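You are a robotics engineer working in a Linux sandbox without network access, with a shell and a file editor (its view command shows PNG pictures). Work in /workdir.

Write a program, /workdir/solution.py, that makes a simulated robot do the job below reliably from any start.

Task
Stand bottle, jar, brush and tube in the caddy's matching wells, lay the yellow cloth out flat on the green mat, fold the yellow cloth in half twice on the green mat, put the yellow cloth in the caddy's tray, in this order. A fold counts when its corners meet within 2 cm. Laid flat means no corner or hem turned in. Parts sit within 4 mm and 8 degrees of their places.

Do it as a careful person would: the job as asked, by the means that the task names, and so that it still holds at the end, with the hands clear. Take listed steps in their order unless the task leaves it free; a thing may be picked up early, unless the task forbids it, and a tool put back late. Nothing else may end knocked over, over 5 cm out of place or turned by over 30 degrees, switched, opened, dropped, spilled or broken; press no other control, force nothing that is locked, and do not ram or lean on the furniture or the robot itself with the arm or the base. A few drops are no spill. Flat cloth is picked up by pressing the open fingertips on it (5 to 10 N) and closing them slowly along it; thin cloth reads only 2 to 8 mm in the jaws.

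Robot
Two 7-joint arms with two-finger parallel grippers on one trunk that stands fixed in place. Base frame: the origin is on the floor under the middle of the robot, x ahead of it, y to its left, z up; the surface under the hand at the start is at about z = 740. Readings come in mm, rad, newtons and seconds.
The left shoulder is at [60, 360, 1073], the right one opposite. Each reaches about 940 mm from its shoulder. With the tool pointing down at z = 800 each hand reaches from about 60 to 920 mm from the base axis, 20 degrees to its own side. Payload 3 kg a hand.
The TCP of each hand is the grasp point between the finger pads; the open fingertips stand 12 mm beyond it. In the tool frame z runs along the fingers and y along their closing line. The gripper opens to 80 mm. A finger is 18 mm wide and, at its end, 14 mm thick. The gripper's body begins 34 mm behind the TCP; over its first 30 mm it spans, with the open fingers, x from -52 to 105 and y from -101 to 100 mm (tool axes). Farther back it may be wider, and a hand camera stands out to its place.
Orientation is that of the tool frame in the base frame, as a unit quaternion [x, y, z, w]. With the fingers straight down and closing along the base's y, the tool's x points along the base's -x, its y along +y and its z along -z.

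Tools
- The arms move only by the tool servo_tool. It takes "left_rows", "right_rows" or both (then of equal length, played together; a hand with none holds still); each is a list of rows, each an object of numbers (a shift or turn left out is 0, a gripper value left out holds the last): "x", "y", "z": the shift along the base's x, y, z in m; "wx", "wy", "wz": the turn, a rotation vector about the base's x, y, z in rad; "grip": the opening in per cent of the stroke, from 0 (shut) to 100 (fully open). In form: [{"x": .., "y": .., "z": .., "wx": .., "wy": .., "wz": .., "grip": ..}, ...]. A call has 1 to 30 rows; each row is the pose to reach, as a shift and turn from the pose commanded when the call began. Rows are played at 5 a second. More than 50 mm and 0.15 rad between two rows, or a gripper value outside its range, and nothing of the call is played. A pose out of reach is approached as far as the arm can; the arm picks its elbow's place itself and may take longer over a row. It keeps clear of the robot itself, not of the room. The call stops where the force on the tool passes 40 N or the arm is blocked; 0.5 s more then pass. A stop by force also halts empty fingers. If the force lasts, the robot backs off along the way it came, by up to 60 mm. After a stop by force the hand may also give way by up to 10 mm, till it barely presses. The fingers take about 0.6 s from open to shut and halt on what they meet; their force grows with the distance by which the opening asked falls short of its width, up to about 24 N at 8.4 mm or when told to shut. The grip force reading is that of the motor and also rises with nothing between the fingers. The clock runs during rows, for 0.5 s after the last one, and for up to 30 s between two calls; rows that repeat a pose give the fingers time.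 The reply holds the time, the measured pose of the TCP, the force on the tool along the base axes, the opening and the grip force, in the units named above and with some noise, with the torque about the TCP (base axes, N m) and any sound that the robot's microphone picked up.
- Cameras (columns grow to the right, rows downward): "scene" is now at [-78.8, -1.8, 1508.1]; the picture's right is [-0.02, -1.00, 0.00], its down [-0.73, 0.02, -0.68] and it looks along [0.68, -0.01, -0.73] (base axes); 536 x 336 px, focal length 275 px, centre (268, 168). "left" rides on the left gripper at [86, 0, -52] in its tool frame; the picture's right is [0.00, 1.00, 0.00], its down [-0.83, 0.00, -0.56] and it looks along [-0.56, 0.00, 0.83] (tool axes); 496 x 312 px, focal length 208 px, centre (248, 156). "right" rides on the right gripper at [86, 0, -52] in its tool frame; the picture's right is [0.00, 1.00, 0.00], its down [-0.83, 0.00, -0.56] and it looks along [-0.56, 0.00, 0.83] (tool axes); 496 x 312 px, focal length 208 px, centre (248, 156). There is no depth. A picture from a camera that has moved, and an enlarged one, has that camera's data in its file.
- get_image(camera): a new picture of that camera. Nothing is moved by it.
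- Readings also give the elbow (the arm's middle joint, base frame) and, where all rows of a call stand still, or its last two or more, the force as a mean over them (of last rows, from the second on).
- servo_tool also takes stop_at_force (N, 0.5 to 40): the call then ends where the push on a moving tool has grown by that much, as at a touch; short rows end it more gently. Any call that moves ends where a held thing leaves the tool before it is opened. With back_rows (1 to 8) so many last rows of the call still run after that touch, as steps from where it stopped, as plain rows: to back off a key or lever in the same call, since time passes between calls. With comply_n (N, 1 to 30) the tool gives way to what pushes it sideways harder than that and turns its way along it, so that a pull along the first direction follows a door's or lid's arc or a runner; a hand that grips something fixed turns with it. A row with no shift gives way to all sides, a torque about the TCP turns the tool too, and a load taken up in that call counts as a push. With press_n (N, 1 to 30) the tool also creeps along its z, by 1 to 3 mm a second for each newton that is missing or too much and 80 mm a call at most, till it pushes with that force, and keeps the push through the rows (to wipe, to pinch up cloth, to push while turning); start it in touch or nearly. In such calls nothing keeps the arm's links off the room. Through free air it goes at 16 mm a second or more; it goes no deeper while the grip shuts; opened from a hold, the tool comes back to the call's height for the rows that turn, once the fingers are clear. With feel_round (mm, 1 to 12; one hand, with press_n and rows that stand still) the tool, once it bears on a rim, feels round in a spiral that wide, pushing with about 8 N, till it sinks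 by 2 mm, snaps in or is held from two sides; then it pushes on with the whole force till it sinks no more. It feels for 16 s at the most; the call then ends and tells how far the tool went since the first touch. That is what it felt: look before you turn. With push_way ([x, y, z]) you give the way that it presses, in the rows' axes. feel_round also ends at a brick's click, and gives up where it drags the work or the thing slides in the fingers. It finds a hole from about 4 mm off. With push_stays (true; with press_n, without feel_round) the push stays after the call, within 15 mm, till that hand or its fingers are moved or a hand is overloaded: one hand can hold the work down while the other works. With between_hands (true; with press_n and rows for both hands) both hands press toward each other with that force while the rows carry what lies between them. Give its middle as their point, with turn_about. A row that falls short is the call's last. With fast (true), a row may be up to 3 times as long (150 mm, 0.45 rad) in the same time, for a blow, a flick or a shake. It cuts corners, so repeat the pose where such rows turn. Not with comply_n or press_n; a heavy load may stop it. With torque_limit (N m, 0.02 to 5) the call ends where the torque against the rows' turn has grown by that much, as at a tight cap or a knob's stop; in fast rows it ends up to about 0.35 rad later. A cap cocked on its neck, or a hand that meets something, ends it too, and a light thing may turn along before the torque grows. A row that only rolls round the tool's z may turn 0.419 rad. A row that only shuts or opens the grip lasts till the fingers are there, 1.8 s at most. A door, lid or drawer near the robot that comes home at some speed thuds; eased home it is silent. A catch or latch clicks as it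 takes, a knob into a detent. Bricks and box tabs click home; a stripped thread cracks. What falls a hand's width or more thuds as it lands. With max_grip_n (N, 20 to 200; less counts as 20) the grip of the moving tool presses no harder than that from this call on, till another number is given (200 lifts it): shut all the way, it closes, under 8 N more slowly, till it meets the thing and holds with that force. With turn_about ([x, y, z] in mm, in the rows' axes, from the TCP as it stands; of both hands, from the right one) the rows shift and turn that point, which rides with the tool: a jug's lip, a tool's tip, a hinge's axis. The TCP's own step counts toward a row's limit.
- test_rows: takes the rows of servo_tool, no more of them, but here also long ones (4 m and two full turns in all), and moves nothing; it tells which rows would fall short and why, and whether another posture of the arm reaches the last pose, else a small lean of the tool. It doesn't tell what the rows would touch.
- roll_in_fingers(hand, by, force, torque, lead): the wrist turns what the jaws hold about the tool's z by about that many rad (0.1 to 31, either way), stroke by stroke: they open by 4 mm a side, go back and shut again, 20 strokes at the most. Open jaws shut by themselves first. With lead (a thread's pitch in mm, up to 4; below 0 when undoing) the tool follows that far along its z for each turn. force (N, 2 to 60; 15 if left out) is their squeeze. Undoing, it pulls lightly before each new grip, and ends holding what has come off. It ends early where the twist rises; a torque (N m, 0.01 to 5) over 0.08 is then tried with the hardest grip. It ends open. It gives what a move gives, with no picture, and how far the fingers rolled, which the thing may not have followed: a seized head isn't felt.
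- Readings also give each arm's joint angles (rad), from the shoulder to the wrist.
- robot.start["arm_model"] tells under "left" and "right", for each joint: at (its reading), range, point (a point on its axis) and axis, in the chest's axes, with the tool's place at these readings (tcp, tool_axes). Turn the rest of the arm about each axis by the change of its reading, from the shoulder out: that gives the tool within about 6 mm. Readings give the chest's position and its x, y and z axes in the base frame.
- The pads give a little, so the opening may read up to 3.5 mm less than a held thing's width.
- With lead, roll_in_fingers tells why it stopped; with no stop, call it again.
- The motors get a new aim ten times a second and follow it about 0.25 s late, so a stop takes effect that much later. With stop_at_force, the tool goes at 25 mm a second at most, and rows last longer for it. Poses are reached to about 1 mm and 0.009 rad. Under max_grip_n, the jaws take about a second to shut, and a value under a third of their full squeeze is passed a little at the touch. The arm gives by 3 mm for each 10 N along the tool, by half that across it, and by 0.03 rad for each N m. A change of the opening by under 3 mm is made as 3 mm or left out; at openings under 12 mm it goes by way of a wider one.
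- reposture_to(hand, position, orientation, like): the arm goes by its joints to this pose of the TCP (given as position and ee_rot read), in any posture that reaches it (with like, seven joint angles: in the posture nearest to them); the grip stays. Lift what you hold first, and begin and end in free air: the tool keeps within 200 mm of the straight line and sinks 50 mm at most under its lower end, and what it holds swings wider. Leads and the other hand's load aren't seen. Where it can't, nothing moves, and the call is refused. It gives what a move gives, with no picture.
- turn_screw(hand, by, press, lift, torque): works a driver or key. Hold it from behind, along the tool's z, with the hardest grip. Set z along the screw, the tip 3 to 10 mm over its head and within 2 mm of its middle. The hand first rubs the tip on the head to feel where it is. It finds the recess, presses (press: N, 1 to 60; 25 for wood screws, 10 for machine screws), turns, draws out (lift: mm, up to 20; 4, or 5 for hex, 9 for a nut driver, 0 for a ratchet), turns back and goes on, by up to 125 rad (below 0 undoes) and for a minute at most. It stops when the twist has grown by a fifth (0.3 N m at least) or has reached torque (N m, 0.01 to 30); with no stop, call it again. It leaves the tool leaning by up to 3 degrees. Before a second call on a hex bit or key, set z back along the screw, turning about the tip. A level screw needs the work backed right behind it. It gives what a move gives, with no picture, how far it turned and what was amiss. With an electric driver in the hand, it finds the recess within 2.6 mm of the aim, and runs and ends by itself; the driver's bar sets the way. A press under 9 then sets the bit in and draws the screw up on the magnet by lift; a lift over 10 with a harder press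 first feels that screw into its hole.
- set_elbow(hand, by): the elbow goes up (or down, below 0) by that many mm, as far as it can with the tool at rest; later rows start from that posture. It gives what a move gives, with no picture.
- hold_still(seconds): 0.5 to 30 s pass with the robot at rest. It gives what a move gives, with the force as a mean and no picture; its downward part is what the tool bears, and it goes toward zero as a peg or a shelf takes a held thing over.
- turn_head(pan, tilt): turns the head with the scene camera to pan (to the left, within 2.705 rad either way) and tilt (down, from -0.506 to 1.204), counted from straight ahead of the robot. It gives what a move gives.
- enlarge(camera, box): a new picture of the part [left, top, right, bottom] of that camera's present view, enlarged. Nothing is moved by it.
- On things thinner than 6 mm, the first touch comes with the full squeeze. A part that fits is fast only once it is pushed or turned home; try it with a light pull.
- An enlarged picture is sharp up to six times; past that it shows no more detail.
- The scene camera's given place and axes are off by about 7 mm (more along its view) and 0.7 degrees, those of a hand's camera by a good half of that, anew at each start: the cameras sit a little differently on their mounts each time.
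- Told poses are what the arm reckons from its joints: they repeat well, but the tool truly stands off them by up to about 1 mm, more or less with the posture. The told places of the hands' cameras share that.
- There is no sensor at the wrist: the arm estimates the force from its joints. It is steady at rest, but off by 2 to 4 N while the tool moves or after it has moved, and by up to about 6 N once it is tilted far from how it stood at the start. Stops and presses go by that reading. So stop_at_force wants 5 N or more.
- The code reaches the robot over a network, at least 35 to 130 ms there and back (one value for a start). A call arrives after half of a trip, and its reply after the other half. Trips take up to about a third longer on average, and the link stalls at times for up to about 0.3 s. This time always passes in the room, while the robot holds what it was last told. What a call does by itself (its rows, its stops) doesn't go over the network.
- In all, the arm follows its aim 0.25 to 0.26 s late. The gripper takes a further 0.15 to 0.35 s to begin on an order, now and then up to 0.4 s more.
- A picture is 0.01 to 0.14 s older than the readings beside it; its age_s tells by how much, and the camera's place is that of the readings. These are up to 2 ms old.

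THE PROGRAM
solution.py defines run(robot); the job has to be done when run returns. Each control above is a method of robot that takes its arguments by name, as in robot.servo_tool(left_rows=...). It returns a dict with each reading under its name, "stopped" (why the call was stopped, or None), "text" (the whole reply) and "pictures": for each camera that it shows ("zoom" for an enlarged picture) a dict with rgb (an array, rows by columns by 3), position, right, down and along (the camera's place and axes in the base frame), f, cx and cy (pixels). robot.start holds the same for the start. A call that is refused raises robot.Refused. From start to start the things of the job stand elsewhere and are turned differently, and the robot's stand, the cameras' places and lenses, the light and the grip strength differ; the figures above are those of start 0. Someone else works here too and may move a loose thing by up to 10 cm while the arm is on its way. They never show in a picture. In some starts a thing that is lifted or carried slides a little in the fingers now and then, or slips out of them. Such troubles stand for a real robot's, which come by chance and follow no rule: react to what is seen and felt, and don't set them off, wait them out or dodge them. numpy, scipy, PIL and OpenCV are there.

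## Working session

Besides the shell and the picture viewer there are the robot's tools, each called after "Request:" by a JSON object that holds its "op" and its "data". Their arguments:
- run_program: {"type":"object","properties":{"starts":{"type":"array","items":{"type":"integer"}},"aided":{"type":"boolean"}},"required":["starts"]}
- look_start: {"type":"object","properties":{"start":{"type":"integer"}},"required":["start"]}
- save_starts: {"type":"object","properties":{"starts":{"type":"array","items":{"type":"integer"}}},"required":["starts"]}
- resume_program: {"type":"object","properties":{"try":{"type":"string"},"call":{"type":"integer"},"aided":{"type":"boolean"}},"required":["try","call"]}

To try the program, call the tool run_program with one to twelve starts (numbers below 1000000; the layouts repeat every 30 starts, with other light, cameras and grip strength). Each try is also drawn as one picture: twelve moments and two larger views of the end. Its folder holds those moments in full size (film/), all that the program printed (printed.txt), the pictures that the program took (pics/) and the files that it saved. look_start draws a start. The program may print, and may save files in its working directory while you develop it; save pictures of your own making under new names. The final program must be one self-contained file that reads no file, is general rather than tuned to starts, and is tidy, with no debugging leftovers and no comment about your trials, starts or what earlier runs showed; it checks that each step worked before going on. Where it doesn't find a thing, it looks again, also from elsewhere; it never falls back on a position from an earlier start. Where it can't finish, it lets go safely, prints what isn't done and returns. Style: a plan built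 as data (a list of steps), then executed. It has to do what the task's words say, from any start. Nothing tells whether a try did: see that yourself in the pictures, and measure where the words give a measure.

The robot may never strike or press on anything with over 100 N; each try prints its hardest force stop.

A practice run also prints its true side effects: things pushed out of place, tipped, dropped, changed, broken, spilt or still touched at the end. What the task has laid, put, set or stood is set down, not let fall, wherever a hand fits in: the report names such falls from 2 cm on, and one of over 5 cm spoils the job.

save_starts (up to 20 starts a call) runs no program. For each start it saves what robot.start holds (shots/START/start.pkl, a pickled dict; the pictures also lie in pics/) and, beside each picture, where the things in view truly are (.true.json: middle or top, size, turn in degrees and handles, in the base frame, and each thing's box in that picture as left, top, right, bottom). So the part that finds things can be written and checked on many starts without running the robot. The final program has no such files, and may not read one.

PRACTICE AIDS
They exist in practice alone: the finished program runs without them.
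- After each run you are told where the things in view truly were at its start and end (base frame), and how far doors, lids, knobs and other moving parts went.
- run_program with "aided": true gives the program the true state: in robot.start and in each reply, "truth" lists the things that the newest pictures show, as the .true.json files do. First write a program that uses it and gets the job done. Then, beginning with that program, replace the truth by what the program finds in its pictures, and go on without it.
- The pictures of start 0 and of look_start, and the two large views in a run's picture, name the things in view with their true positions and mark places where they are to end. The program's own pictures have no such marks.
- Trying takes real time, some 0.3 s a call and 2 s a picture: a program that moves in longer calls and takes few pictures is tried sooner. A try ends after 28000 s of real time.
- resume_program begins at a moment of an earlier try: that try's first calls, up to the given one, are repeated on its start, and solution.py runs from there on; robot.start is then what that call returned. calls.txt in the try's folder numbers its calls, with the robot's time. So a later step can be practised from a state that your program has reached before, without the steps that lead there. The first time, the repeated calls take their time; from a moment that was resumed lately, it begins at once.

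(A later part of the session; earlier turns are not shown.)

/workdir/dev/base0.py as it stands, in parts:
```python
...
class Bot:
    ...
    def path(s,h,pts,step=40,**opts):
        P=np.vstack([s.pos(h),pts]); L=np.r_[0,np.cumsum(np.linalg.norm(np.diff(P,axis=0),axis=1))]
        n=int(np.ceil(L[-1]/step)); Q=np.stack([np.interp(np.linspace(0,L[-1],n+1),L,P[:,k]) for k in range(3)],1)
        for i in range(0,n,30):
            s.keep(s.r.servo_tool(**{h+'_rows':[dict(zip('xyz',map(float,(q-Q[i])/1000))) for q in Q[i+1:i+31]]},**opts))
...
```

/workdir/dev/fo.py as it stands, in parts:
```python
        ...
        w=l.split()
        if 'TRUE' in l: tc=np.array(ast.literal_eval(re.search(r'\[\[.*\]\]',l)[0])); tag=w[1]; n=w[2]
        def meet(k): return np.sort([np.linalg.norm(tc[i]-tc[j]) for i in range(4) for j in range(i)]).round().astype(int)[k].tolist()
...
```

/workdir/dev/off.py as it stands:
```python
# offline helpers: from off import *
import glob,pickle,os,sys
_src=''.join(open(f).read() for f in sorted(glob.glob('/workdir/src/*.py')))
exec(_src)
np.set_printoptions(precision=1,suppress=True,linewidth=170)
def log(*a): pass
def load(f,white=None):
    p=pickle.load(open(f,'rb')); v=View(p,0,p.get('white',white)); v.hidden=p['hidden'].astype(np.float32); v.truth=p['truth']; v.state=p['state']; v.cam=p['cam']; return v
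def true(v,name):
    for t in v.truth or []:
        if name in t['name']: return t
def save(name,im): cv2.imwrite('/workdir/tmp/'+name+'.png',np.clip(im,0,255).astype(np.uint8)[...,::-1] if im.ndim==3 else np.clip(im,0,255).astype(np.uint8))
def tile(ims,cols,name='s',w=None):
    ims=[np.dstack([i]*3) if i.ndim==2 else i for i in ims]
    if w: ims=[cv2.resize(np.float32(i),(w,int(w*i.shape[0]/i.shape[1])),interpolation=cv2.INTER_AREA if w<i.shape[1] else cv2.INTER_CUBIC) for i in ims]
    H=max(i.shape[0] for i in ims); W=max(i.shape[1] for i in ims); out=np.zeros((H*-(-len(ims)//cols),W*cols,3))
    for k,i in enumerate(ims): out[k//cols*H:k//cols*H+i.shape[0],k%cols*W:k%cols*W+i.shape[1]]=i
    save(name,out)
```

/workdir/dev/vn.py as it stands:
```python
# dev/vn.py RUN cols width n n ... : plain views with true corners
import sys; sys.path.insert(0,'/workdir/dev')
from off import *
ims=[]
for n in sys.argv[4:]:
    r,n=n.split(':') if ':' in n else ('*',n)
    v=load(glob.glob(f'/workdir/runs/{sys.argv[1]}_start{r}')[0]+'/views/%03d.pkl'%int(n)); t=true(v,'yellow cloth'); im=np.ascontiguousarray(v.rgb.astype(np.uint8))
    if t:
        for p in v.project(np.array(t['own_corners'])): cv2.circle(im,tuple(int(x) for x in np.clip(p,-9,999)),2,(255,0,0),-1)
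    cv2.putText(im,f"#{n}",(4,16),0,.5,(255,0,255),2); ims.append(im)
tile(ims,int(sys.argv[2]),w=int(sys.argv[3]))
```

```bash
cd /workdir; python dev/lay.py 057 | cut -c1-900; sed -i "s/if 'TRUE' in l: tc=/if 'TRUE' in l and 'sideview' not in l and 'closeup' not in l: tc=/" dev/fo.py; python dev/fo.py 057 | cut -c1-330
```

```text
34: SPREAD [#43:363] SPREAD !an_arm_fell_short_of_i [#50:263] SPREAD [#64:490 a^17 b_52 c_100 d^28] SPREAD [#76:552] SPREAD [#88:642] NEAR [#94:818 c^28] in [#103:816 c^23] SIDE [#109:841 d^29] in [#111:842 d^29] SIDE [#117:846 a^14] in [#120:823] SIDE [#126:870 d^17] =FLAT@942
     =FOLD1@989
     =FOLD2@1062
     =TRAY@1153
     SPREAD [#212:444]
35: SPREAD [#43:343] SPREAD [#55:385] SPREAD [#67:450] NEAR !the_cloth_slipped_out_ [#72:226] SPREAD !a_tip_of_the_cloth_lie [#80:168] SPREAD !a_tip_of_the_cloth_lie [#86:234] SPREAD [#98:516] NEAR [#104:780 c^55] in [#109:785 c^39] FLIP [#114:535] NEAR [#122:810 a^26] in [#127:828] =FLAT@946
     =FOLD1@994
     =FOLD2@1064
     =TRAY@1153
     SPREAD !a_tip_of_the_cloth_lie [#209:313]
38: SPREAD [#45:496 a^68 c_111] NEAR [#53:818] in [#59:818 c^14] SIDE !the_cloth_lies_out_of_ [#63:817 c^14] NEAR [#69:854] =FLAT@469
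     =FOLD1@515
     =FOLD2@585
     SPREAD **40N@692.8 **40N@701.8 **40N@710.6 **40N@719.4 **40N@731.3 **40N@741.5 **40N@761.5 **40N@775.5 !the_cloth_could_not_be !an_arm_cannot_be_taken SPREAD **40N@804.2 **40N@815.3 **40N@824.0 **40N@832.6 **40N@844.6 **40N@853.5 **40N@866.1 **40N@875.0 **40N@886.8 **40N@895.5 !the_cloth_could_not_be !an_arm_cannot_be_taken SPREAD **40N@915.3 **40N@923.7 **40N@932.6 **40N@941.6 **40N@953.0 **40N@982.9 **40N@994.4 **40N@1003.3 !the_cloth_could_not_be !an_arm_cannot_be_taken SPREAD **40N@1027.1 **40N@1035.6 **40N@1044.6 **40N@1053.2 **40N@1065.3 **40N@1074.7 **40N@1086.8 **40N@1095.9 **40N@1106.7 !the_cloth_could_not_be !an_arm_cannot_be_taken SPREAD **40N@1135.5 **40N@1144.2 **40N@1154.0 **40N@1162.7 **40N@1174.9 **40N@1183.8 **40N@1195.2 **40N@1204.0 **40N@1215.4 !the_cloth_could_not_be !an_arm_cannot_be_taken SPREAD **40N@1246.8 **40N@1255.7 **40N@1274.7 **40N@1286.6 **40N@1295.3 *
39: SPREAD [#45:570] NEAR [#53:803 c^46] in [#56:804 b^14 c_29] FLIP [#61:544] NEAR [#69:868] =FLAT@465
     =FOLD1@513
     =FOLD2@584
     =TRAY@673
     SPREAD !the_end_of_the_cloth_i [#149:375] SPREAD **40N@852.8 [#161:559 b_19 c_129 d^28] NEAR [#169:699 c_102] in [#173:732 b^26 c_80 d_18] FLIP [#178:504 b^30] NEAR [#188:857] =FLAT@1073
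     =FOLD1@1123
     =FOLD2@1196
     =TRAY@1286
    
40: !stopped_in_row_6_(left SPREAD [#53:506] NEAR [#61:845] =FLAT@399
     =FOLD1@451
     !the_hem_could_not_be_g SPREAD !the_end_of_the_cloth_i [#117:218] SPREAD [#130:535] NEAR [#136:815 c_81] in [#140:809 c_79] FLIP [#147:534] NEAR [#157:792 a_31] in [#163:825] SIDE [#169:844] =FLAT@1067
     =FOLD1@1119
     =FOLD2@1193
     **40N@1242.2 !stopped_in_row_5_(righ =TRAY@1328
    
42: !the_bottle_slid_in_the !the_bottle_does_not_st SPREAD [#48:515] NEAR [#54:758 a^28 d_45] in [#59:704 a^42 d^26] SIDE !the_cloth_lies_out_of_ [#61:704 a^43 d^27] NEAR [#67:795 a^16 d_55] in [#72:827] FLIP [#77:560] NEAR [#87:858] =FLAT@602
     =FOLD1@650
     =FOLD2@722
     =TRAY@812
     SPREAD !a_tip_of_the_cloth_lie [#169:253] SPREAD [#182:502 a_35 b_15 c^21 d^70] NEAR [#188:737 a_23 d_91] in [#192:718 a_32 d_81] FLIP [#197:469] NEAR [#205:726 a^42 d^28] in [#210:813]
43: !stopped_in_row_7_(left !the_bottle_does_not_st ROLL !the_bottle_does_not_st RAISE !stopped_in_row_6_(left !the_bottle_does_not_st ROLL !the_bottle_does_not_st RAISE !stopped_in_row_6_(left !the_bottle_does_not_st RAISE !the_bottle_does_not_st RAISE !the_bottle_does_not_st RAISE !the_bottle_does_not_st RAISE !the_bottle_does_not_st RAISE !the_bottle_does_not_st RAISE !the_bottle_does_not_st RAISE !the_bottle_does_not_st
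45: SPREAD !a_tip_of_the_cloth_cou [#46:337] SPREAD [#58:473] NEAR [#68:833 c_21] in [#70:834 c_22] SIDE [#76:787 b_68 d_23] in [#79:777 b_58] SIDE [#85:799 c_35] in [#89:790 a_14 c_26] SIDE [#95:844] =FLAT@675
     =FOLD1@722
     =FOLD2@792
     =TRAY@884
     SPREAD [#178:564 b^31 c^43 d_24] NEAR !the_cloth_slipped_out_ [#183:203] SPREAD !the_cloth_slipped_out_ [#194:181] SPREAD [#206:428]
46: SPREAD [#43:290] SPREAD !an_arm_fell_short_of_i [#50:231] SPREAD !a_tip_of_the_cloth_lie [#58:204] SPREAD [#71:536 b_28 c^101 d_82] NEAR [#79:794 b_15 c^16 d^26] in [#87:807 d^23] SIDE [#93:846] =FLAT@723
     =FOLD1@770
     SPREAD !a_tip_of_the_cloth_lie [#141:194] SPREAD [#153:557] SPREAD [#167:663 c_79 d_87] NEAR [#173:858 c_14 d_47] in [#176:840 c_14] SIDE [#182:861] in [#184:862] SIDE [#190:868 a_23 c^18]
48: SPREAD [#43:560] NEAR [#49:828] in [#52:857] =FLAT@363
     =FOLD1@412
     =FOLD2@484
     SPREAD [#143:559] NEAR [#151:660 a^33 c_77 d_82] in [#157:719 c_104 d_76] FLIP [#162:499 a^35] NEAR [#172:779 d^43] in [#178:844] =FLAT@1028
     =FOLD1@1074
     =FOLD2@1147
     =TRAY@1245
    
54: SPREAD [#49:595 c_47] NEAR [#57:736 c_34 d_20] in [#62:742 c_38 d_19] FLIP [#67:546] NEAR [#77:851] =FLAT@554
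     =FOLD1@604
     =FOLD2@678
     =TRAY@780
     SPREAD !a_tip_of_the_cloth_lie [#159:354] SPREAD [#171:560] NEAR [#179:836] =FLAT@1067
     =FOLD1@1117
     =FOLD2@1189
     !an_arm_cannot_be_taken
57: !stopped_in_row_4_(left SPREAD [#48:526] NEAR [#54:843 c_25] =FLAT@360
     =FOLD1@408
     =FOLD2@481
     =TRAY@570
     SPREAD [#139:481 a^15 b^94 c^104] SPREAD [#151:584 a_29 c_84 d^31] NEAR [#157:731 a_18 c^38 d^48] in [#161:737 a_23 c^37 d_47] FLIP [#166:476] NEAR [#175:846 d_30] in [#180:831 d_33] SIDE [#188:841 a_18] in [#191:847 a_21] SIDE [#197:831] in [#202:823] SIDE [#208:840] =FLAT@1284
    

34: hem -205 #132 v[-231, -226] w 2.1 1.8 g 22.9 23.3 s[17, 23] #138 meet [3, 5]
34: hem -206 #154 v[-233, -232] w 2.4 2.4 g 23.2 22.9 s[25, 26] #160 meet [2, 3, 5, 7, 7, 7]
34: hem -205 #179 v[-237, -233] w 4.9 4.5 g 23.1 22.9 #184 meet [3, 6, 8, 9, 10, 11] | intray #187 11
35: hem -205 #133 v[-229, -224] w 1.9 1.9 g 33.5 33.2 s[17, 22] #139 meet [4, 15]
35: hem -204 #155 v[-230, -226] w 2.6 2.3 g 33.0 32.6 s[17, 24] #161 meet [5, 6, 6, 7, 7, 10]
35: hem -205 #180 v[-230, -228] w 5.4 4.0 g 32.8 33.0 #185 meet [5, 7, 7, 8, 9, 9] | intray #188 10
38: hem -203 #75 v[-223, -219] w 2.2 1.9 g 23.1 22.7 s[12, 16] #81 meet [4, 5]
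38: hem -203 #97 v[-230, -227] w 2.6 2.6 g 22.9 22.9 s[24, 26] #103 meet [3, 8, 10, 11, 13, 14]
38: hem -203 #122 v[-227, -227] w 5.8 4.5 g 17.8 23.6 #127 meet [10, 11, 15, 16, 24, 31] !an arm cannot be taken aside ['check_put_away', 'p !an arm cannot be taken aside ['check_quarter', 'ex !an arm cannot be taken aside ['check_quarter', 'ex !an arm cannot be taken aside ['check_half', 'expec !an arm cannot be taken aside ['c
39: hem -207 #75 v[-233, -228] w 1.8 1.8 g 36.2 36.2 s[18, 24] #81 meet [4, 5]
39: hem -207 #97 v[-233, -233] w 2.4 2.4 g 35.7 36.1 s[22, 23] #103 meet [3, 5, 8, 11, 11, 12]
39: hem -207 #122 v[-234, -233] w 5.4 4.5 g 22.2 36.4 #127 meet [3, 7, 10, 13, 14, 15] | intray #130 15
39: hem -208 #194 v[-231, -231] w 1.8 1.8 g 35.7 35.9 s[19, 20] #200 meet [5, 5]
39: hem -207 #216 v[-232, -231] w 2.1 2.7 g 35.6 36.2 s[21, 21] #222 meet [4, 5, 5, 5, 6, 7]
39: hem -208 #241 v[-237, -235] w 5.1 4.5 g 35.2 22.4 #246 meet [4, 6, 7, 9, 11, 13] | intray #249 12
40: hem -208 #67 v[-229, -228] w 2.0 2.0 g 24.6 24.0 s[18, 18] #73 meet [4, 8]
40: hem -209 #89 v[-234, -230] w 2.8 0.0 g 24.4 19.1
40: hem -251 #96 v[-217, -207] w 0.0 0.0 g 19.0 17.7
40: hem -218 #103 v[-217, -210] w 0.0 0.0 g 17.8 19.1 !the hem could not be gripped ['fold', 'take_at_edg !the sides of the cloth measure 146, 147, 227, 230 !the sides of the cloth measure 146, 147, 227, 230
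40: hem -208 #175 v[-229, -212] w 2.5 2.0 g 23.8 23.5 s[-1, 18] #181 meet [6, 23]
40: hem -209 #197 v[-234, -233] w 2.2 2.5 g 23.9 23.9 s[21, 22] #203 meet [5, 5, 7, 8, 8, 9]
40: hem -209 !stopped in row 5 (right hand): the force on the to
40: hem -209 #233 v[-234, -234] w 5.9 5.0 g 22.8 15.5 #238 meet [3, 4, 7, 7, 8, 9] | intray #241 9
42: hem -203 #93 v[-228, -227] w 1.8 1.8 g 24.8 24.8 s[21, 21] #99 meet [6, 7]
42: hem -203 #115 v[-229, -226] w 2.4 2.8 g 25.1 16.6 s[20, 25] #121 meet [3, 5, 7, 9, 11, 13]
42: hem -203 #140 v[-233, -231] w 6.2 4.4 g 21.7 17.7 #145 meet [6, 8, 9, 12, 14, 17] | intray #148 17
45: hem -203 #101 v[-230, -229] w 2.1 2.3 g 8.2 6.1 s[24, 24] #107 meet [2, 15]
45: hem -203 #123 v[-229, -228] w 9.9 2.7 g 20.1 14.8 s[23, 23] #129 meet [2, 3, 5, 5, 7, 9]
45: hem -203 #148 v[-232, -229] w 6.8 4.0 g 16.0 20.1 #153 meet [3, 3, 4, 6, 9, 9] | intray #156 9
46: hem -207 #99 v[-227, -226] w 1.9 1.9 g 36.3 35.6 s[15, 17] #105 meet [8, 14]
46: hem -207 #121 v[-234, -231] w 2.7 1.7 g 35.7 36.1 s[18, 22] #127 meet [14, 14, 22, 28, 35, 42] !the sides of the cloth measure 146, 158, 161, 186 !the sides of the cloth measure 146, 158, 161, 186 !the sides of the cloth measure 147, 158, 161, 186
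48: hem -207 #58 v[-228, -220] w 2.0 2.0 g 18.1 29.3 s[10, 17] #64 meet [12, 13]
48: hem -206 #80 v[-231, -223] w 2.3 2.3 g 28.8 29.1 s[14, 21] #86 meet [8, 12, 13, 15, 15, 16]
48: hem -206 #105 v[-237, -231] w 4.7 0.0 g 29.2 22.8
48: hem -207 #112 v[-243, -240] w 4.3 2.0 g 28.3 29.4 #117 meet [24, 81, 90, 92, 105, 107] | intray #120 108 !the cloth does not lie within the tray ['check_put !the sides of the cloth measure 143, 157, 167, 240 !the sides of the cloth measure 145, 155, 167, 239 !the sides of the cloth measure 143, 157, 167, 240 !the sides of th
48: hem -207 #184 v[-228, -221] w 2.0 2.0 g 28.8 29.1 s[10, 18] #190 meet [22, 31]
48: hem -206 #206 v[-235, -229] w 2.3 2.0 g 29.1 28.8 s[-38, 19] #212 meet [14, 15, 18, 157, 170, 175]
48: hem -207 #231 v[-238, -222] w 2.3 2.3 g 29.1 28.6 #236 meet [8, 14, 15, 148, 160, 161] | intray #239 161
54: hem -206 #83 v[-230, -224] w 2.2 2.0 g 36.3 36.9 s[14, 21] #89 meet [7, 9]
54: hem -203 #105 v[-231, -227] w 2.5 2.5 g 37.7 36.9 s[21, 27] #111 meet [1, 6, 7, 9, 13, 14]
54: hem -203 #130 v[-230, -230] w 5.4 4.3 g 36.7 37.1 #135 meet [5, 5, 10, 11, 14, 15] | intray #138 15
54: hem -205 #185 v[-229, -229] w 2.0 2.0 g 21.5 36.7 s[20, 21] #191 meet [7, 15]
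54: hem -202 #207 v[-226, -224] w 2.3 2.5 g 36.7 36.1 s[17, 21] #213 meet [4, 7, 10, 12, 12, 13]
54: hem -203 #232 v[-230, -230] w 4.9 4.0 g 36.8 36.6 #237 meet [5, 7, 8, 9, 11, 12] !an arm cannot be taken aside ['check_put_away', 'p !an arm cannot be taken aside ['check_quarter', 'ex !an arm cannot be taken aside ['check_quarter', 'ex !an arm cannot be taken aside ['check_half', 'expec !an arm cannot be taken aside ['check
57: hem -208 #60 v[-229, -228] w 2.0 2.0 g 26.8 27.5 s[16, 18] #66 meet [5, 23]
57: hem -208 #82 v[-228, -214] w 2.6 3.1 g 27.0 26.6 s[1, 17] #88 meet [3, 5, 6, 27, 31, 32]
57: hem -208 #107 v[-229, -229] w 5.3 4.0 g 16.2 27.3 #112 meet [5, 7, 10, 22, 27, 31] | intray #115 31
```

```bash
cd /workdir && for s in 38 54; do echo == $s; grep -A14 "snap shut" runs/057_start$s/log.txt | tail -15 | cut -c1-260; done; grep -A16 -E "^6[5-6][0-9]\.[0-9] 8  l" runs/057_start38/trace.txt | head -22 | cut -c1-220; grep -n -m3 -B3 "40 N" runs/057_start38/log.txt | cut -c1-200
```

```text
== 38
 snap shut #122 642.4 w 5.8 4.5 g 17.8 23.6
  TRUE apex #124 [[-93, -152, 207], [-96, -152, 205], [-89, -151, 199], [-99, -151, 205]] 0.06 207.0
 snap apex #124 646.5 w 4.8 3.8 g 14.8 22.8
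  TRUE down #126 [[-368, -98, 42], [-371, -97, 41], [-364, -94, 34], [-373, -95, 41]] 0.22 44.0
 snap down #125 658.7 w 4.8 4.2 g 15.9 23.0
  TRUE folded #128 [[-376, -146, 5], [-371, -133, 10], [-363, -120, 15], [-371, -127, 18]] 0.26 27.0
 snap folded #127 663.8 w 30.1 30.4 g 0.0 0.1
STOP 666.8 stopped in row 4 (left hand): the arm was blocked (arm near the robot's body); the command
TEXT 667.6 left hand out of reach, approached as far as the arm can: row 1 (row 1: the arm can't take that pose from this posture; short by 43.0 mm and 0.0 rad)
TEXT 672.6 left hand out of reach, approached as far as the arm can: row 1 (row 1: the arm can't take that pose from this posture; short by 43.0 mm and 0.0 rad)
SETBACK 672.6 put the cloth in the t : an arm cannot be taken aside ['check_put_away', 'park']
TEXT 673.4 left hand out of reach, approached as far as the arm can: row 1 (row 1: the arm can't take that pose from this posture; short by 43.0 mm and 0.0 rad)
TEXT 674.1 left hand out of reach, approached as far as the arm can: row 1 (row 1: the arm can't take that pose from this posture; short by 43.0 mm and 0.0 rad)
TEXT 674.9 left hand out of reach, approached as far as the arm can: row 1 (row 1: the arm can't take that pose from this posture; short by 43.0 mm and 0.0 rad)
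SETBACK 674.9 turn the packet : an arm cannot be taken aside ['check_quarter', 'expect', 'survey']
== 54
 snap shut #232 1248.3 w 4.9 4.0 g 36.8 36.6
  TRUE apex #234 [[-101, -153, 209], [-101, -153, 198], [-104, -152, 208], [-106, -150, 209]] 0.06 209.0
 snap apex #234 1252.5 w 4.3 3.4 g 36.6 36.7
  TRUE down #236 [[-377, -97, 43], [-377, -95, 32], [-380, -96, 43], [-382, -95, 44]] 0.2 47.0
 snap down #235 1263.9 w 4.9 3.6 g 36.8 36.8
  TRUE folded #238 [[-380, -135, 14], [-378, -125, 7], [-374, -129, 12], [-379, -131, 16]] 0.25 29.0
 snap folded #237 1269.3 w 29.9 30.1 g 0.0 0.2
TEXT 1271.3 left hand out of reach, approached as far as the arm can: row 3 (row 3: joint 4 at its end (1 is at the shoulder); short by 43.0 mm and 0.0 rad)
TEXT 1272.5 left hand out of reach, approached as far as the arm can: row 1 (row 1: joint 4 at its end (1 is at the shoulder); short by 42.0 mm and 0.0 rad)
TEXT 1277.5 left hand out of reach, approached as far as the arm can: row 1 (row 1: joint 4 at its end (1 is at the shoulder); short by 42.0 mm and 0.0 rad)
 unwound right 1279.2 [-0.3, -0.3, 0.1, 2.5, 0.0, 1.0, -0.2]
SETBACK 1279.2 put the cloth in the t : an arm cannot be taken aside ['check_put_away', 'park']
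TEXT 1280.0 left hand out of reach, approached as far as the arm can: row 1 (row 1: joint 4 at its end (1 is at the shoulder); short by 42.0 mm and 0.0 rad)
TEXT 1280.8 left hand out of reach, approached as far as the arm can: row 1 (row 1: joint 4 at its end (1 is at the shoulder); short by 42.0 mm and 0.0 rad)
TEXT 1281.6 left hand out of reach, approached as far as the arm can: row 1 (row 1: joint 4 at its end (1 is at the shoulder); short by 42.0 mm and 0.0 rad)
660.9 8  l [344.7, 188.3, 771.0] F[0.0, 1.3, -0.6] w30.1 g0.1 r [447.8, 85.7, 768.6] F[0.3, -1.0, 2.2] w30.4 g0.2 
662.7 6 {'press_n': 6.0} l [346.1, 186.7, 762.1] F[0.3, 0.9, 0.0] w30.1 g0.0 r [445.7, 87.3, 762.8] F[1.7, 1.4, 1.3] w30.4 g0.0 
663.8 3  l [346.2, 187.6, 806.6] F[0.1, 1.8, -0.2] w30.1 g0.0 r [446.2, 87.6, 808.0] F[3.0, 0.1, -1.1] w30.4 g0.1 
666.8 21  l [302.0, 227.9, 833.0] F[0.7, 0.7, -1.0] w79.7 g0.0 r [487.0, 46.1, 841.1] F[0.8, -0.7, 2.2] w79.7 g0.0 stopped in row 4 (left hand): the arm was blocked (arm near the robot's body); the commanded pose is now 
667.6 8  l [302.6, 227.7, 833.0] F[0.5, 0.5, -0.7] w79.7 g0.1 
671.9 19  r [480.1, -450.1, 1049.8] F[1.5, 2.4, 1.7] w79.7 g0.1 
672.6 8  l [302.7, 227.6, 833.0] F[0.9, 1.1, -0.7] w79.7 g0.1 
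673.4 8  l [302.7, 227.6, 833.0] F[0.9, 1.0, -0.6] w79.7 g0.0 
674.1 8  l [302.6, 227.6, 833.0] F[0.9, 0.9, -0.7] w79.7 g0.2 
674.9 8  l [302.7, 227.6, 833.0] F[0.9, 1.1, -0.7] w79.7 g0.0 
675.7 8  l [302.7, 227.6, 833.0] F[1.0, 1.1, -0.5] w79.7 g0.0 
676.4 8  l [302.6, 227.6, 833.0] F[0.8, 1.0, -0.7] w79.7 g0.1 
677.1 8  l [302.6, 227.6, 833.0] F[0.9, 1.0, -0.7] w79.7 g0.0 
677.9 8  l [302.7, 227.6, 833.0] F[1.0, 1.0, -0.7] w79.7 g0.1 
678.6 8  l [302.6, 227.6, 833.0] F[0.9, 1.0, -0.7] w79.7 g0.0 
679.4 8  l [302.7, 227.6, 833.0] F[0.9, 1.0, -0.7] w79.7 g0.2 
680.1 8  l [302.7, 227.6, 833.0] F[1.0, 1.2, -0.7] w79.7 g0.1 
680.9 8  l [302.6, 227.6, 833.0] F[0.9, 1.0, -0.7] w79.7 g0.0 
681.6 8  l [302.7, 227.6, 833.0] F[0.8, 1.1, -0.8] w79.7 g0.0 
682.4 8  l [302.7, 227.6, 833.0] F[0.9, 1.2, -0.6] w79.7 g0.1 
683.1 8  l [302.6, 227.6, 833.0] F[0.9, 1.1, -0.6] w79.7 g0.0 
289-TEXT 683.9 left hand out of reach, approached as far as the arm can: row 1 (row 1: the arm can't take that pose from this posture; short by 43.0 mm and 0.0 rad)
290-SETBACK 683.9 lay the cloth out flat : an arm cannot be taken aside ['check_flat', 'expect', 'survey']
291-ACT spread
292:STOP 692.8 stopped in row 1 (right hand): the force on the tool passed its limit at 40 N (the reading
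293-  TRUE pinched #129 [[-376, -146, 5], [-371, -133, 10], [-363, -120, 15], [-371, -127, 18]] 0.26 27.0
294- pinch right 695.0 [-230.8, -107.8] 42.0 lean 0.0 z 12.2 w 0.0 18.4 MISS
295:STOP 701.8 stopped in row 1 (right hand): the force on the tool passed its limit at 40 N (the reading
296-  TRUE pinched #130 [[-376, -146, 5], [-371, -133, 10], [-363, -120, 15], [-371, -127, 18]] 0.26 27.0
297- pinch right 704.1 [-212.8, -107.8] 42.0 lean 0.0 z 12.1 w 0.0 16.3 MISS
298:STOP 710.6 stopped in row 1 (right hand): the force on the tool passed its limit at 40 N (the reading
```

```bash
cd /workdir && grep -v -E "^ unwound|fills|found (jar|brush|tube)" runs/057_start43/log.txt | cut -c1-250 | head -64
```

```text
VARIANT 3 {}
error right [3.8, 1.7, -1.3] [40.4, 38.9]
mat [790.6, -153.5, 740.0] -44.81 [309.5, 184.0]
error left [-1.4, 3.2, 2.9] [45.2, 42.5]
caddy -7.76 6.81 5.5 0.8
caddy -0.65 -0.07 5.5 0.84
 found bottle [442.4, 188.2, 791.2] 0 -170 0.39 up [442.4, 188.2, 747.0] 1.01 {'centre': [442.0, 187.0, 788.0], 'tilt': 0, 'yaw': -45.0}
DONE 19.7 find the mat, the caddy and the items
attitude bottle True 10.0 [0.0, -0.0, -0.8]
well bottle [-1.1, -0.1, 0.0] 0.94 1.0
 stands bottle [442.8, 187.8, 788.0] 0.48 {'centre': [442.0, 187.0, 788.0], 'tilt': 0, 'yaw': -45.0}
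 grip 35.3 29.6
 way 10.0 [-69.9, 97.3] [6.0, 18.8, 33.0, 33.0, 33.0, 33.0, 33.0, 33.0]
STOP 38.7 stopped in row 7 (left hand): the held thing left the tool; the commanded pose is now the 
SETBACK 39.6 stand the bottle in it : stopped in row 7 (left hand): the held thing left the tool; the comman ['stand', '_stow', '_carry']
caddy 0.36 0.1 5.5 0.84
 found bottle [411.8, 183.2, 765.1] 87 -144 0.69 up [428.4, 193.8, 758.9] 0.16 {'centre': [411.0, 183.0, 762.0], 'tilt': 90, 'yaw': -54.0}
 found bottle [411.5, 183.1, 764.1] 90 -144 0.7 up [414.2, 184.2, 736.9] 0.13 {'centre': [411.0, 183.0, 762.0], 'tilt': 90, 'yaw': -54.0}
SETBACK 70.8 stand the bottle in it : the bottle does not stand in its well ['check']
ACT roll bottle 18.09 [399.8, 182.1, 794.0, 0.0, 0.0, -2.5] [0.6, -0.8, 0.0]
STOP 81.2 stopped in row 5 (left hand): the force on the tool changed by as much as was asked; the c
caddy -0.04 -0.07 5.5 0.84
 found bottle [420.8, 172.6, 764.2] 90 -143 0.63 up [427.5, 174.8, 734.7] 0.17 {'centre': [420.0, 172.0, 761.0], 'tilt': 90, 'yaw': -53.0}
 found bottle [419.9, 172.5, 763.7] 90 -143 0.67 up [415.3, 169.1, 738.6] 0.14 {'centre': [420.0, 172.0, 761.0], 'tilt': 90, 'yaw': -53.0}
SETBACK 118.7 stand the bottle in it : the bottle does not stand in its well ['check']
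ACT raise bottle 4.95 [420.8, 173.1, 770.6, 0.1, 0.1, -2.5] [680.3, 347.2, 764.9, 0.1, 0.1, -2.8] 90
 grip 34.2 30.3
 way 10.0 [-90.0, 45.0] [16.0, 26.3, 31.4, 31.4, 31.4, 31.4, 10.1, 6.0]
STOP 134.4 stopped in row 6 (left hand): the held thing left the tool; the commanded pose is now the 
SETBACK 135.5 stand the bottle in it : stopped in row 6 (left hand): the held thing left the tool; the comman ['stand', '_get_out', '_set_aside']
caddy -0.07 0.05 5.5 0.84
 found bottle [419.5, 177.7, 764.5] 88 -142 0.62 up [425.4, 178.8, 734.1] 0.17 {'centre': [419.0, 177.0, 762.0], 'tilt': 90, 'yaw': -53.0}
 found bottle [419.4, 177.5, 764.0] 89 -143 0.69 up [414.8, 173.5, 738.6] 0.13 {'centre': [419.0, 177.0, 762.0], 'tilt': 90, 'yaw': -53.0}
SETBACK 166.9 stand the bottle in it : the bottle does not stand in its well ['check']
ACT roll bottle 22.22 [407.8, 176.2, 794.1, 0.0, 0.0, -2.5] [0.6, -0.8, 0.0]
STOP 177.3 stopped in row 5 (left hand): the force on the tool changed by as much as was asked; the c
caddy -0.32 0.3 5.5 0.85
 found bottle [431.8, 163.0, 764.2] 88 -144 0.63 up [437.1, 165.5, 735.1] 0.22 {'centre': [431.0, 162.0, 762.0], 'tilt': 90, 'yaw': -53.0}
 found bottle [431.0, 162.5, 763.7] 90 -144 0.69 up [434.5, 164.3, 737.1] 0.14 {'centre': [431.0, 162.0, 762.0], 'tilt': 90, 'yaw': -53.0}
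SETBACK 207.9 stand the bottle in it : the bottle does not stand in its well ['check']
ACT raise bottle 9.45 [423.0, 156.6, 763.8, -0.1, -0.0, -2.5] [679.9, 347.6, 758.0, -0.1, -0.0, -2.8] 90
 grip 34.6 29.7
 way 37.0 [-23.7, 171.7] [31.1, 31.1, 31.1, 31.1, 31.1, 31.1, 31.1, 31.1]
STOP 228.5 stopped in row 6 (left hand): the force on the tool passed its limit at 42 N (the readings
STOP 229.5 stopped in row 2 (left hand): the force on the tool changed by as much as was asked; the c
SETBACK 233.0 stand the bottle in it : stopped in row 6 (left hand): the force on the tool passed its limit a ['stand', '_get_out', '_set_aside']
caddy 154.71 146.95 5.32 0.5
 found bottle [684.6, 350.9, 780.7] 79 -158 0.48 up [582.4, 193.9, 747.3] 0.14 {'centre': [688.0, 351.0, 777.0], 'tilt': 79, 'yaw': -97.0}
 found bottle [688.5, 351.7, 779.6] 79 -158 0.82 up [686.0, 338.8, 744.5] 0.1 {'centre': [688.0, 351.0, 777.0], 'tilt': 79, 'yaw': -97.0}
SETBACK 266.3 stand the bottle in it : the bottle does not stand in its well ['check']
ACT raise bottle 11.68 [679.4, 348.0, 781.4, 0.1, 0.0, 0.4] [872.6, 449.2, 757.9, 0.2, 0.1, 0.5] 90
 grip 35.0 29.7
 way 10.0 [-13.7, 221.8] [23.1, 23.1, 23.1, 23.1, 7.6, 6.0, 6.0, 6.0]
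STOP 287.0 stopped in row 5 (left hand): the force on the tool changed by as much as was asked; the c
caddy -0.51 0.94 5.32 0.76
 found bottle [877.2, 463.3, 762.7] 89 -152 0.42 up [522.6, 269.8, 734.0] 0.14 {'centre': [879.0, 463.0, 758.0], 'tilt': 90, 'yaw': -61.0}
 found bottle [879.1, 464.1, 760.4] 88 -151 0.49 up [857.5, 490.7, 738.8] 0.1 {'centre': [879.0, 463.0, 758.0], 'tilt': 90, 'yaw': -61.0}
SETBACK 327.4 stand the bottle in it : the bottle does not stand in its well ['check']
ACT raise bottle 12.0 [870.4, 459.3, 760.7, 0.2, 0.1, -2.6] [871.9, 450.5, 757.9, 0.3, 0.2, -2.6] 90
 grip 34.6 29.8
 way 10.0 [-4.0, 331.9] [8.7, 8.7, 8.7, 8.7, 8.7, 8.7, 8.7, 8.7]
STOP 348.7 stopped in row 4 (left hand): the force on the tool changed by as much as was asked; the c
caddy -0.23 -0.21 5.32 0.76
 found bottle [878.1, 455.8, 762.8] 89 -151 0.43 up [522.6, 269.8, 735.5] 0.14 {'centre': [880.0, 455.0, 758.0], 'tilt': 90, 'yaw': -61.0}
```

```bash
cd /workdir && awk '$1>207 && $1<234' runs/057_start43/trace.txt | cut -c1-200; grep -n "TRUE\|ACT" runs/057_start43/log.txt | tail -7 | cut -c1-160; ls runs/057_start43/film runs/057_start43/views | head -60 | paste -s -d' '; python - <<'E'
import sys; sys.path.insert(0,'/workdir/dev')
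from off import *
for n in range(20,40):
    v=load('/workdir/runs/057_start43/views/%03d.pkl'%n); print(n,v.state['time'],end='; ')
E
```

```text
207.9 12  l [445.7, 183.6, 909.8] F[-2.1, 0.4, 1.3] w79.8 g0.1 
210.9 4  l [422.7, 157.1, 869.4] F[-1.5, 0.6, 1.2] w79.8 g0.1 
212.1 3  l [423.2, 156.3, 855.7] F[-0.7, 1.1, 1.0] w50.9 g0.1 
216.4 19 {'stop_at_force': 8} l [423.2, 156.6, 763.4] F[0.6, 0.5, 1.2] w50.9 g0.2 
218.3 2  l [422.8, 156.5, 763.6] F[0.3, 1.1, 0.8] w34.6 g29.7 
220.6 8  l [450.8, 177.2, 794.7] F[-0.8, 0.4, -0.6] w34.6 g30.0 
222.4 6  l [468.4, 190.4, 794.6] F[-2.2, -1.0, -0.3] w34.6 g30.0 
226.5 18  l [679.9, 347.9, 795.7] F[-2.4, -0.7, 0.8] w33.8 g30.5 
228.5 6  l [684.6, 348.2, 790.3] F[-1.4, 0.1, 5.6] w33.8 g30.1 stopped in row 6 (left hand): the force on the tool passed its limit at 42 N (the readings are from after the stop); the commanded pose i
229.5 10 {'stop_at_force': 6} l [685.0, 348.3, 790.3] F[-0.2, 0.2, 2.1] w33.8 g30.2 stopped in row 2 (left hand): the force on the tool changed by as much as was asked; the commanded pose now lies on 
231.7 4  l [684.9, 348.3, 790.2] F[-1.1, 0.1, 1.6] w48.6 g0.1 
233.0 4  l [684.2, 348.3, 869.1] F[-0.1, 1.7, 0.1] w48.6 g0.1 
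112:ACT raise bottle 11.68 [679.4, 348.0, 781.4, 0.1, 0.0, 0.4] [872.6, 449.2, 757.9, 0.2, 0.1, 0.5] 90
134:ACT raise bottle 12.0 [870.4, 459.3, 760.7, 0.2, 0.1, -2.6] [871.9, 450.5, 757.9, 0.3, 0.2, -2.6] 90
157:ACT raise bottle 12.09 [871.6, 451.6, 759.9, 0.2, 0.1, -2.6] [871.7, 450.1, 757.9, 0.3, 0.1, -2.6] 90
180:ACT raise bottle 12.15 [872.1, 450.1, 760.1, 0.2, 0.1, -2.6] [872.1, 450.3, 757.9, 0.3, 0.1, -2.6] 90
203:ACT raise bottle 12.12 [870.7, 451.0, 759.5, 0.2, 0.1, -2.6] [872.2, 449.8, 757.9, 0.3, 0.1, -2.6] 90
226:ACT raise bottle 12.18 [871.7, 450.9, 759.6, 0.2, 0.1, -2.6] [872.0, 450.1, 757.9, 0.2, 0.1, -2.6] 90
249:ACT raise bottle 12.17 [872.4, 450.8, 759.6, 0.2, 0.1, -2.6] [872.3, 450.4, 757.9, 0.3, 0.1, -2.6] 90
runs/057_start43/film: 00_0s.png 01_20s.png 02_49s.png 03_89s.png 04_126s.png 05_161s.png 06_211s.png 07_265s.png 08_341s.png 09_480s.png 10_604s.png 11_737s.png  runs/057_start43/views: 001.pkl 002.pkl 003.pkl 004.pkl 005.pkl 006.pkl 007.pkl 008.pkl 009.pkl 010.pkl 011.pkl 012.pkl 013.pkl 014.pkl 015.pkl 016.pkl 017.pkl 018.pkl 019.pkl 020.pkl 021.pkl 022.pkl 023.pkl 024.pkl 025.pkl 026.pkl 027.pkl 028.pkl 029.pkl 030.pkl 031.pkl 032.pkl 033.pkl 034.pkl 035.pkl 036.pkl 037.pkl 038.pkl 039.pkl 040.pkl 041.pkl 042.pkl 043.pkl 044.pkl 045.pkl
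20 112.9; 21 115.7; 22 118.7; 23 144.6; 24 150.0; 25 153.0; 26 161.3; 27 164.1; 28 166.9; 29 182.8; 30 185.6; 31 190.9; 32 199.4; 33 204.9; 34 207.9; 35 242.4; 36 247.8; 37 250.8; 38 259.3; 39 262.3; 
```

```bash
cd /workdir && awk '$1>683.5 && $1<703' runs/057_start38/trace.txt | cut -c1-170; echo; awk '$1>846 && $1<856' runs/057_start39/trace.txt | cut -c1-250;  grep -B6 "40 N" runs/057_start39/log.txt | cut -c1-150; echo; awk '$1>1232 && $1<1246' runs/057_start40/trace.txt | cut -c1-250; grep -B6 "40 N" runs/057_start40/log.txt | cut -c1-150; sed -n 1,200p dev/ik.py | head -40
```

```text
683.9 8  l [302.7, 227.6, 833.0] F[0.9, 1.1, -0.7] w79.7 g0.1 
687.2 14  r [551.7, 1.0, 819.9] F[0.4, 1.4, 0.9] w41.6 g0.1 
688.2 2  r [552.4, 1.0, 782.6] F[-1.1, 0.7, 0.9] w41.6 g0.2 
689.7 5 {'stop_at_force': 15} r [552.7, -0.6, 761.7] F[0.3, 0.5, 2.3] w41.6 g0.0 
691.5 6 {'press_n': 10.0} r [552.2, -0.4, 752.2] F[-0.7, -0.4, 8.0] w41.6 g0.0 
692.8 2 {'press_n': 10.0, 'max_grip_n': 20} r [552.2, -0.5, 752.2] F[-0.2, -0.9, 2.1] w30.4 g0.0 stopped in row 1 (right hand): the force on the tool passed its limit at 
693.7 2  r [552.9, -0.3, 762.6] F[0.9, 2.0, 0.8] w30.4 g0.0 
695.0 2 {'max_grip_n': 200} r [552.9, -0.2, 762.6] F[1.0, 2.0, 0.8] w0.0 g18.4 
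696.3 3  r [564.2, -12.9, 819.9] F[1.0, 1.1, 0.1] w41.6 g0.0 
697.2 2  r [565.0, -11.3, 782.3] F[1.0, 1.9, 1.6] w41.6 g0.0 
698.7 5 {'stop_at_force': 15} r [564.8, -12.6, 761.5] F[-0.3, 1.3, 1.6] w41.6 g0.1 
700.6 6 {'press_n': 10.0} r [564.7, -12.2, 752.1] F[-1.0, 0.5, 9.8] w41.9 g0.6 
701.8 2 {'press_n': 10.0, 'max_grip_n': 20} r [563.9, -11.0, 752.4] F[0.8, 1.3, 1.3] w18.2 g0.1 stopped in row 1 (right hand): the force on the tool passed its limit at 4
702.8 2  r [563.8, -11.4, 762.2] F[-0.1, 2.0, 1.7] w23.4 g0.1 

851.4 20  l [755.9, 19.2, 759.7] F[1.1, -1.4, 0.9] w3.0 g36.7 r [584.1, -139.4, 760.4] F[1.5, 2.4, -1.1] w1.5 g17.8 
852.8 6 {'press_n': 6.0} l [757.1, 19.0, 757.8] F[0.9, -1.0, 2.8] w3.0 g35.8 r [584.7, -138.9, 754.1] F[0.3, 2.8, 0.5] w1.5 g17.1 stopped in row 4 (right hand): the force on the tool passed its limit at 40 N (the readings are from after the stop); th
854.9 8 {'press_n': 6.0} l [754.4, 37.9, 755.3] F[1.6, -3.2, 5.2] w44.1 g0.2 r [566.7, -133.1, 753.3] F[4.1, -0.4, 7.3] w43.5 g0.1 
 tip [-125.2, -31.0] -160 219
  TRUE pinched #158 [[-238, 200, 28], [-129, -37, 6], [59, -52, 4], [-141, -60, 2]] 0.4 50.0
 pinch right 838.9 [-125.2, -31.0] 40 lean 0.0 z 14.3 w 1.8 17.8 OK
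STOP 845.1 stopped in row 8 (right hand): the force on the tool changed by as much as was asked; the 
 stretch 845.1 239.08
  TRUE preside #159 [[-129, 10, 279], [82, -146, 276], [86, -145, 33], [-94, -23, 64]] 0.13 301.0
STOP 852.8 stopped in row 4 (right hand): the force on the tool passed its limit at 40 N (the reading

1234.0 15  l [554.6, -133.1, 830.2] F[0.5, 0.1, -1.2] w80.1 g0.1 r [640.5, -225.6, 830.4] F[1.0, 0.2, -1.8] w80.1 g0.1 
1237.0 7  l [628.1, -104.5, 789.9] F[0.8, -1.6, 0.2] w59.9 g0.1 r [706.4, -194.4, 789.4] F[1.0, -1.2, 0.1] w59.9 g0.1 
1238.9 4 {'stop_at_force': 15} l [628.4, -104.0, 764.4] F[0.2, 0.0, 0.9] w59.9 g0.1 r [707.1, -194.6, 764.3] F[0.3, -0.3, -0.2] w59.9 g0.1 
1240.7 6 {'press_n': 6.0} l [630.7, -106.8, 756.6] F[-1.1, -0.1, 7.0] w59.9 g0.2 r [705.3, -192.0, 754.8] F[-0.1, -2.7, 7.2] w60.2 g0.2 
1242.2 10 {'press_n': 6.0} l [617.8, -112.6, 757.5] F[0.5, -1.4, 0.2] w59.9 g0.2 r [695.6, -196.4, 754.9] F[1.6, -1.2, 0.5] w59.9 g0.1 stopped in row 5 (right hand): the force on the tool passed its limit at 40 N (the readings are from after the stop
 fills tube 0.72 {'centre': [647.0, 115.0, 778.0], 'tilt': 0, 'yaw': -45.0}
  TRUE sideview #219 [[-90, -175, 5], [-97, -177, 6], [-97, -175, 2], [-95, -175, 10]] 0.26 26.0
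  TRUE sideview #220 [[-90, -175, 5], [-97, -177, 6], [-97, -175, 2], [-95, -175, 10]] 0.26 26.0
 hem [[-202.5, -171.0], [-85.4, -177.8]]
  TRUE hem #220 [[-90, -175, 5], [-97, -177, 6], [-97, -175, 2], [-95, -175, 10]] 0.26 26.0
 brink -208.64 33.65 9.98 4.64
STOP 1242.2 stopped in row 5 (right hand): the force on the tool passed its limit at 40 N (the reading
import pickle,numpy as np,sys
from scipy.spatial.transform import Rotation as Rot
from scipy.optimize import least_squares
DOWN = Rot.from_quat([0, 1, 0, 0])
def rot_of(p): return Rot.from_rotvec([p[4], -p[3], 0]) * Rot.from_euler('z', p[5]) * DOWN
def pose(xyz, yaw, tilt=0.0, toward=0.0): return np.r_[xyz, tilt*np.cos(toward), tilt*np.sin(toward), yaw]
AM=pickle.load(open('/workdir/shots/0/start.pkl','rb'))['arm_model']
def rv(a,t):
    K=np.array([[0,-a[2],a[1]],[a[2],0,-a[0]],[-a[1],a[0],0]]); return np.eye(3)+np.sin(t)*K+(1-np.cos(t))*K@K
def fk(h,q,full=False):
    m=AM[h]; R=np.eye(3); t=np.zeros(3); P=[];A=[]
    for i in range(7):
        a=np.array(m['axis'][i]); a=a/np.linalg.norm(a); p=np.array(m['point'][i])+[0,0,1073]
        P.append(R@p+t); A.append(R@a)
        Ri=rv(a,q[i]-m['at'][i]); t=t+R@(p-Ri@p); R=R@Ri
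    X=R@(np.array(m['tcp'])+[0,0,1073])+t; Rt=R@np.array(m['tool_axes']).T
    return (X,Rt,np.array(P),np.array(A)) if full else (X,Rt)
def ik(h,p,q0,it=40):
    lim=np.array(AM[h]['range']); q=np.array(q0,float); Rg=rot_of(p).as_matrix(); mid=lim.mean(1); half=(lim[:,1]-lim[:,0])/2
    for _ in range(it):
        X,R,P,A=fk(h,q,True); e=np.r_[(p[:3]-X)/300,Rot.from_matrix(Rg@R.T).as_rotvec()]
        J=np.vstack([np.cross(A,X-P).T/300,A.T]); Ji=J.T@np.linalg.inv(J@J.T+1e-3*np.eye(6))
        g=-((q-mid)/half)**7*0.3
        dq=Ji@e+(np.eye(7)-np.linalg.pinv(J)@J)@g; dq*=min(1,0.2/np.abs(dq).max()); q=np.clip(q+dq,lim[:,0],lim[:,1])
    X,R=fk(h,q); return q,np.linalg.norm(X-p[:3]),np.linalg.norm(Rot.from_matrix(Rg@R.T).as_rotvec()),np.min(np.r_[q-lim[:,0],lim[:,1]-q])
def follow(h,ways,q=None,n=8):
    if q is None: q=np.array(AM[h]['at'])
    p=pose(fk(h,AM[h]['at'])[0],0)
    for w in ways:
        for t in np.linspace(0,1,n+1)[1:]: q,e,er,m=ik(h,p+(w-p)*t,q,8)
        p=w
    return ik(h,p,q,30)
U=np.array([.7071,-.7071,0]); V=np.array([.7071,.7071,0]); Z=np.array([0,0,1.])
def M(u,v,z): return np.array([827,-191,740.])+u*U+v*V+[0,0,z]
if __name__=='__main__':
  for h,azs in (('left',(-30,-60,-90,-120,-150)),('right',(20,50,80,110,140))):
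    for z in (180,300):
      for tilt in (45,60,75,90):
        out=[]
        for az in azs:
```

```bash
cd /workdir && python dev/vn.py 057 4 400 40:87 40:90 40:218 40:216 48:103 48:106 40:172 40:175 57:79 57:82 46:119 46:122; for a in "40 87" "48 103"; do set -- $a; grep -A4 "hem #$2" runs/057_start$1/log.txt | cut -c1-160; done
```

```text
  TRUE hem #87 [[-90, 111, 1], [-92, 109, 4], [-88, -177, 7], [-89, -183, 1]] 0.49 20.0
 brink -208.64 32.7 9.99 4.77
 slid [15.2, 14.7] [[0.9, -0.1, 6.9], [4.4, 1.3, 4.3]]
  TRUE slid #88 [[-111, 59, 1], [-112, 55, 4], [-111, -228, -4], [-112, -229, -13]] 0.5 10.0
 snap slid #88 489.7 w 59.9 59.9 g 0.0 0.0
  TRUE hem #103 [[-91, -182, 1], [-103, -178, 3], [-93, -168, 8], [-103, -177, 10]] 0.26 23.0
 brink -206.35 33.86 10.27 5.58
 slid [17.0, 14.7] [[1.6, 2.8, 7.9], [2.0, -0.2, 4.0]]
  TRUE slid #104 [[-105, -227, -16], [-117, -225, -14], [-108, -222, 2], [-120, -232, -1]] 0.26 22.0
 snap slid #104 530.0 w 60.1 60.1 g 0.0 0.0
```

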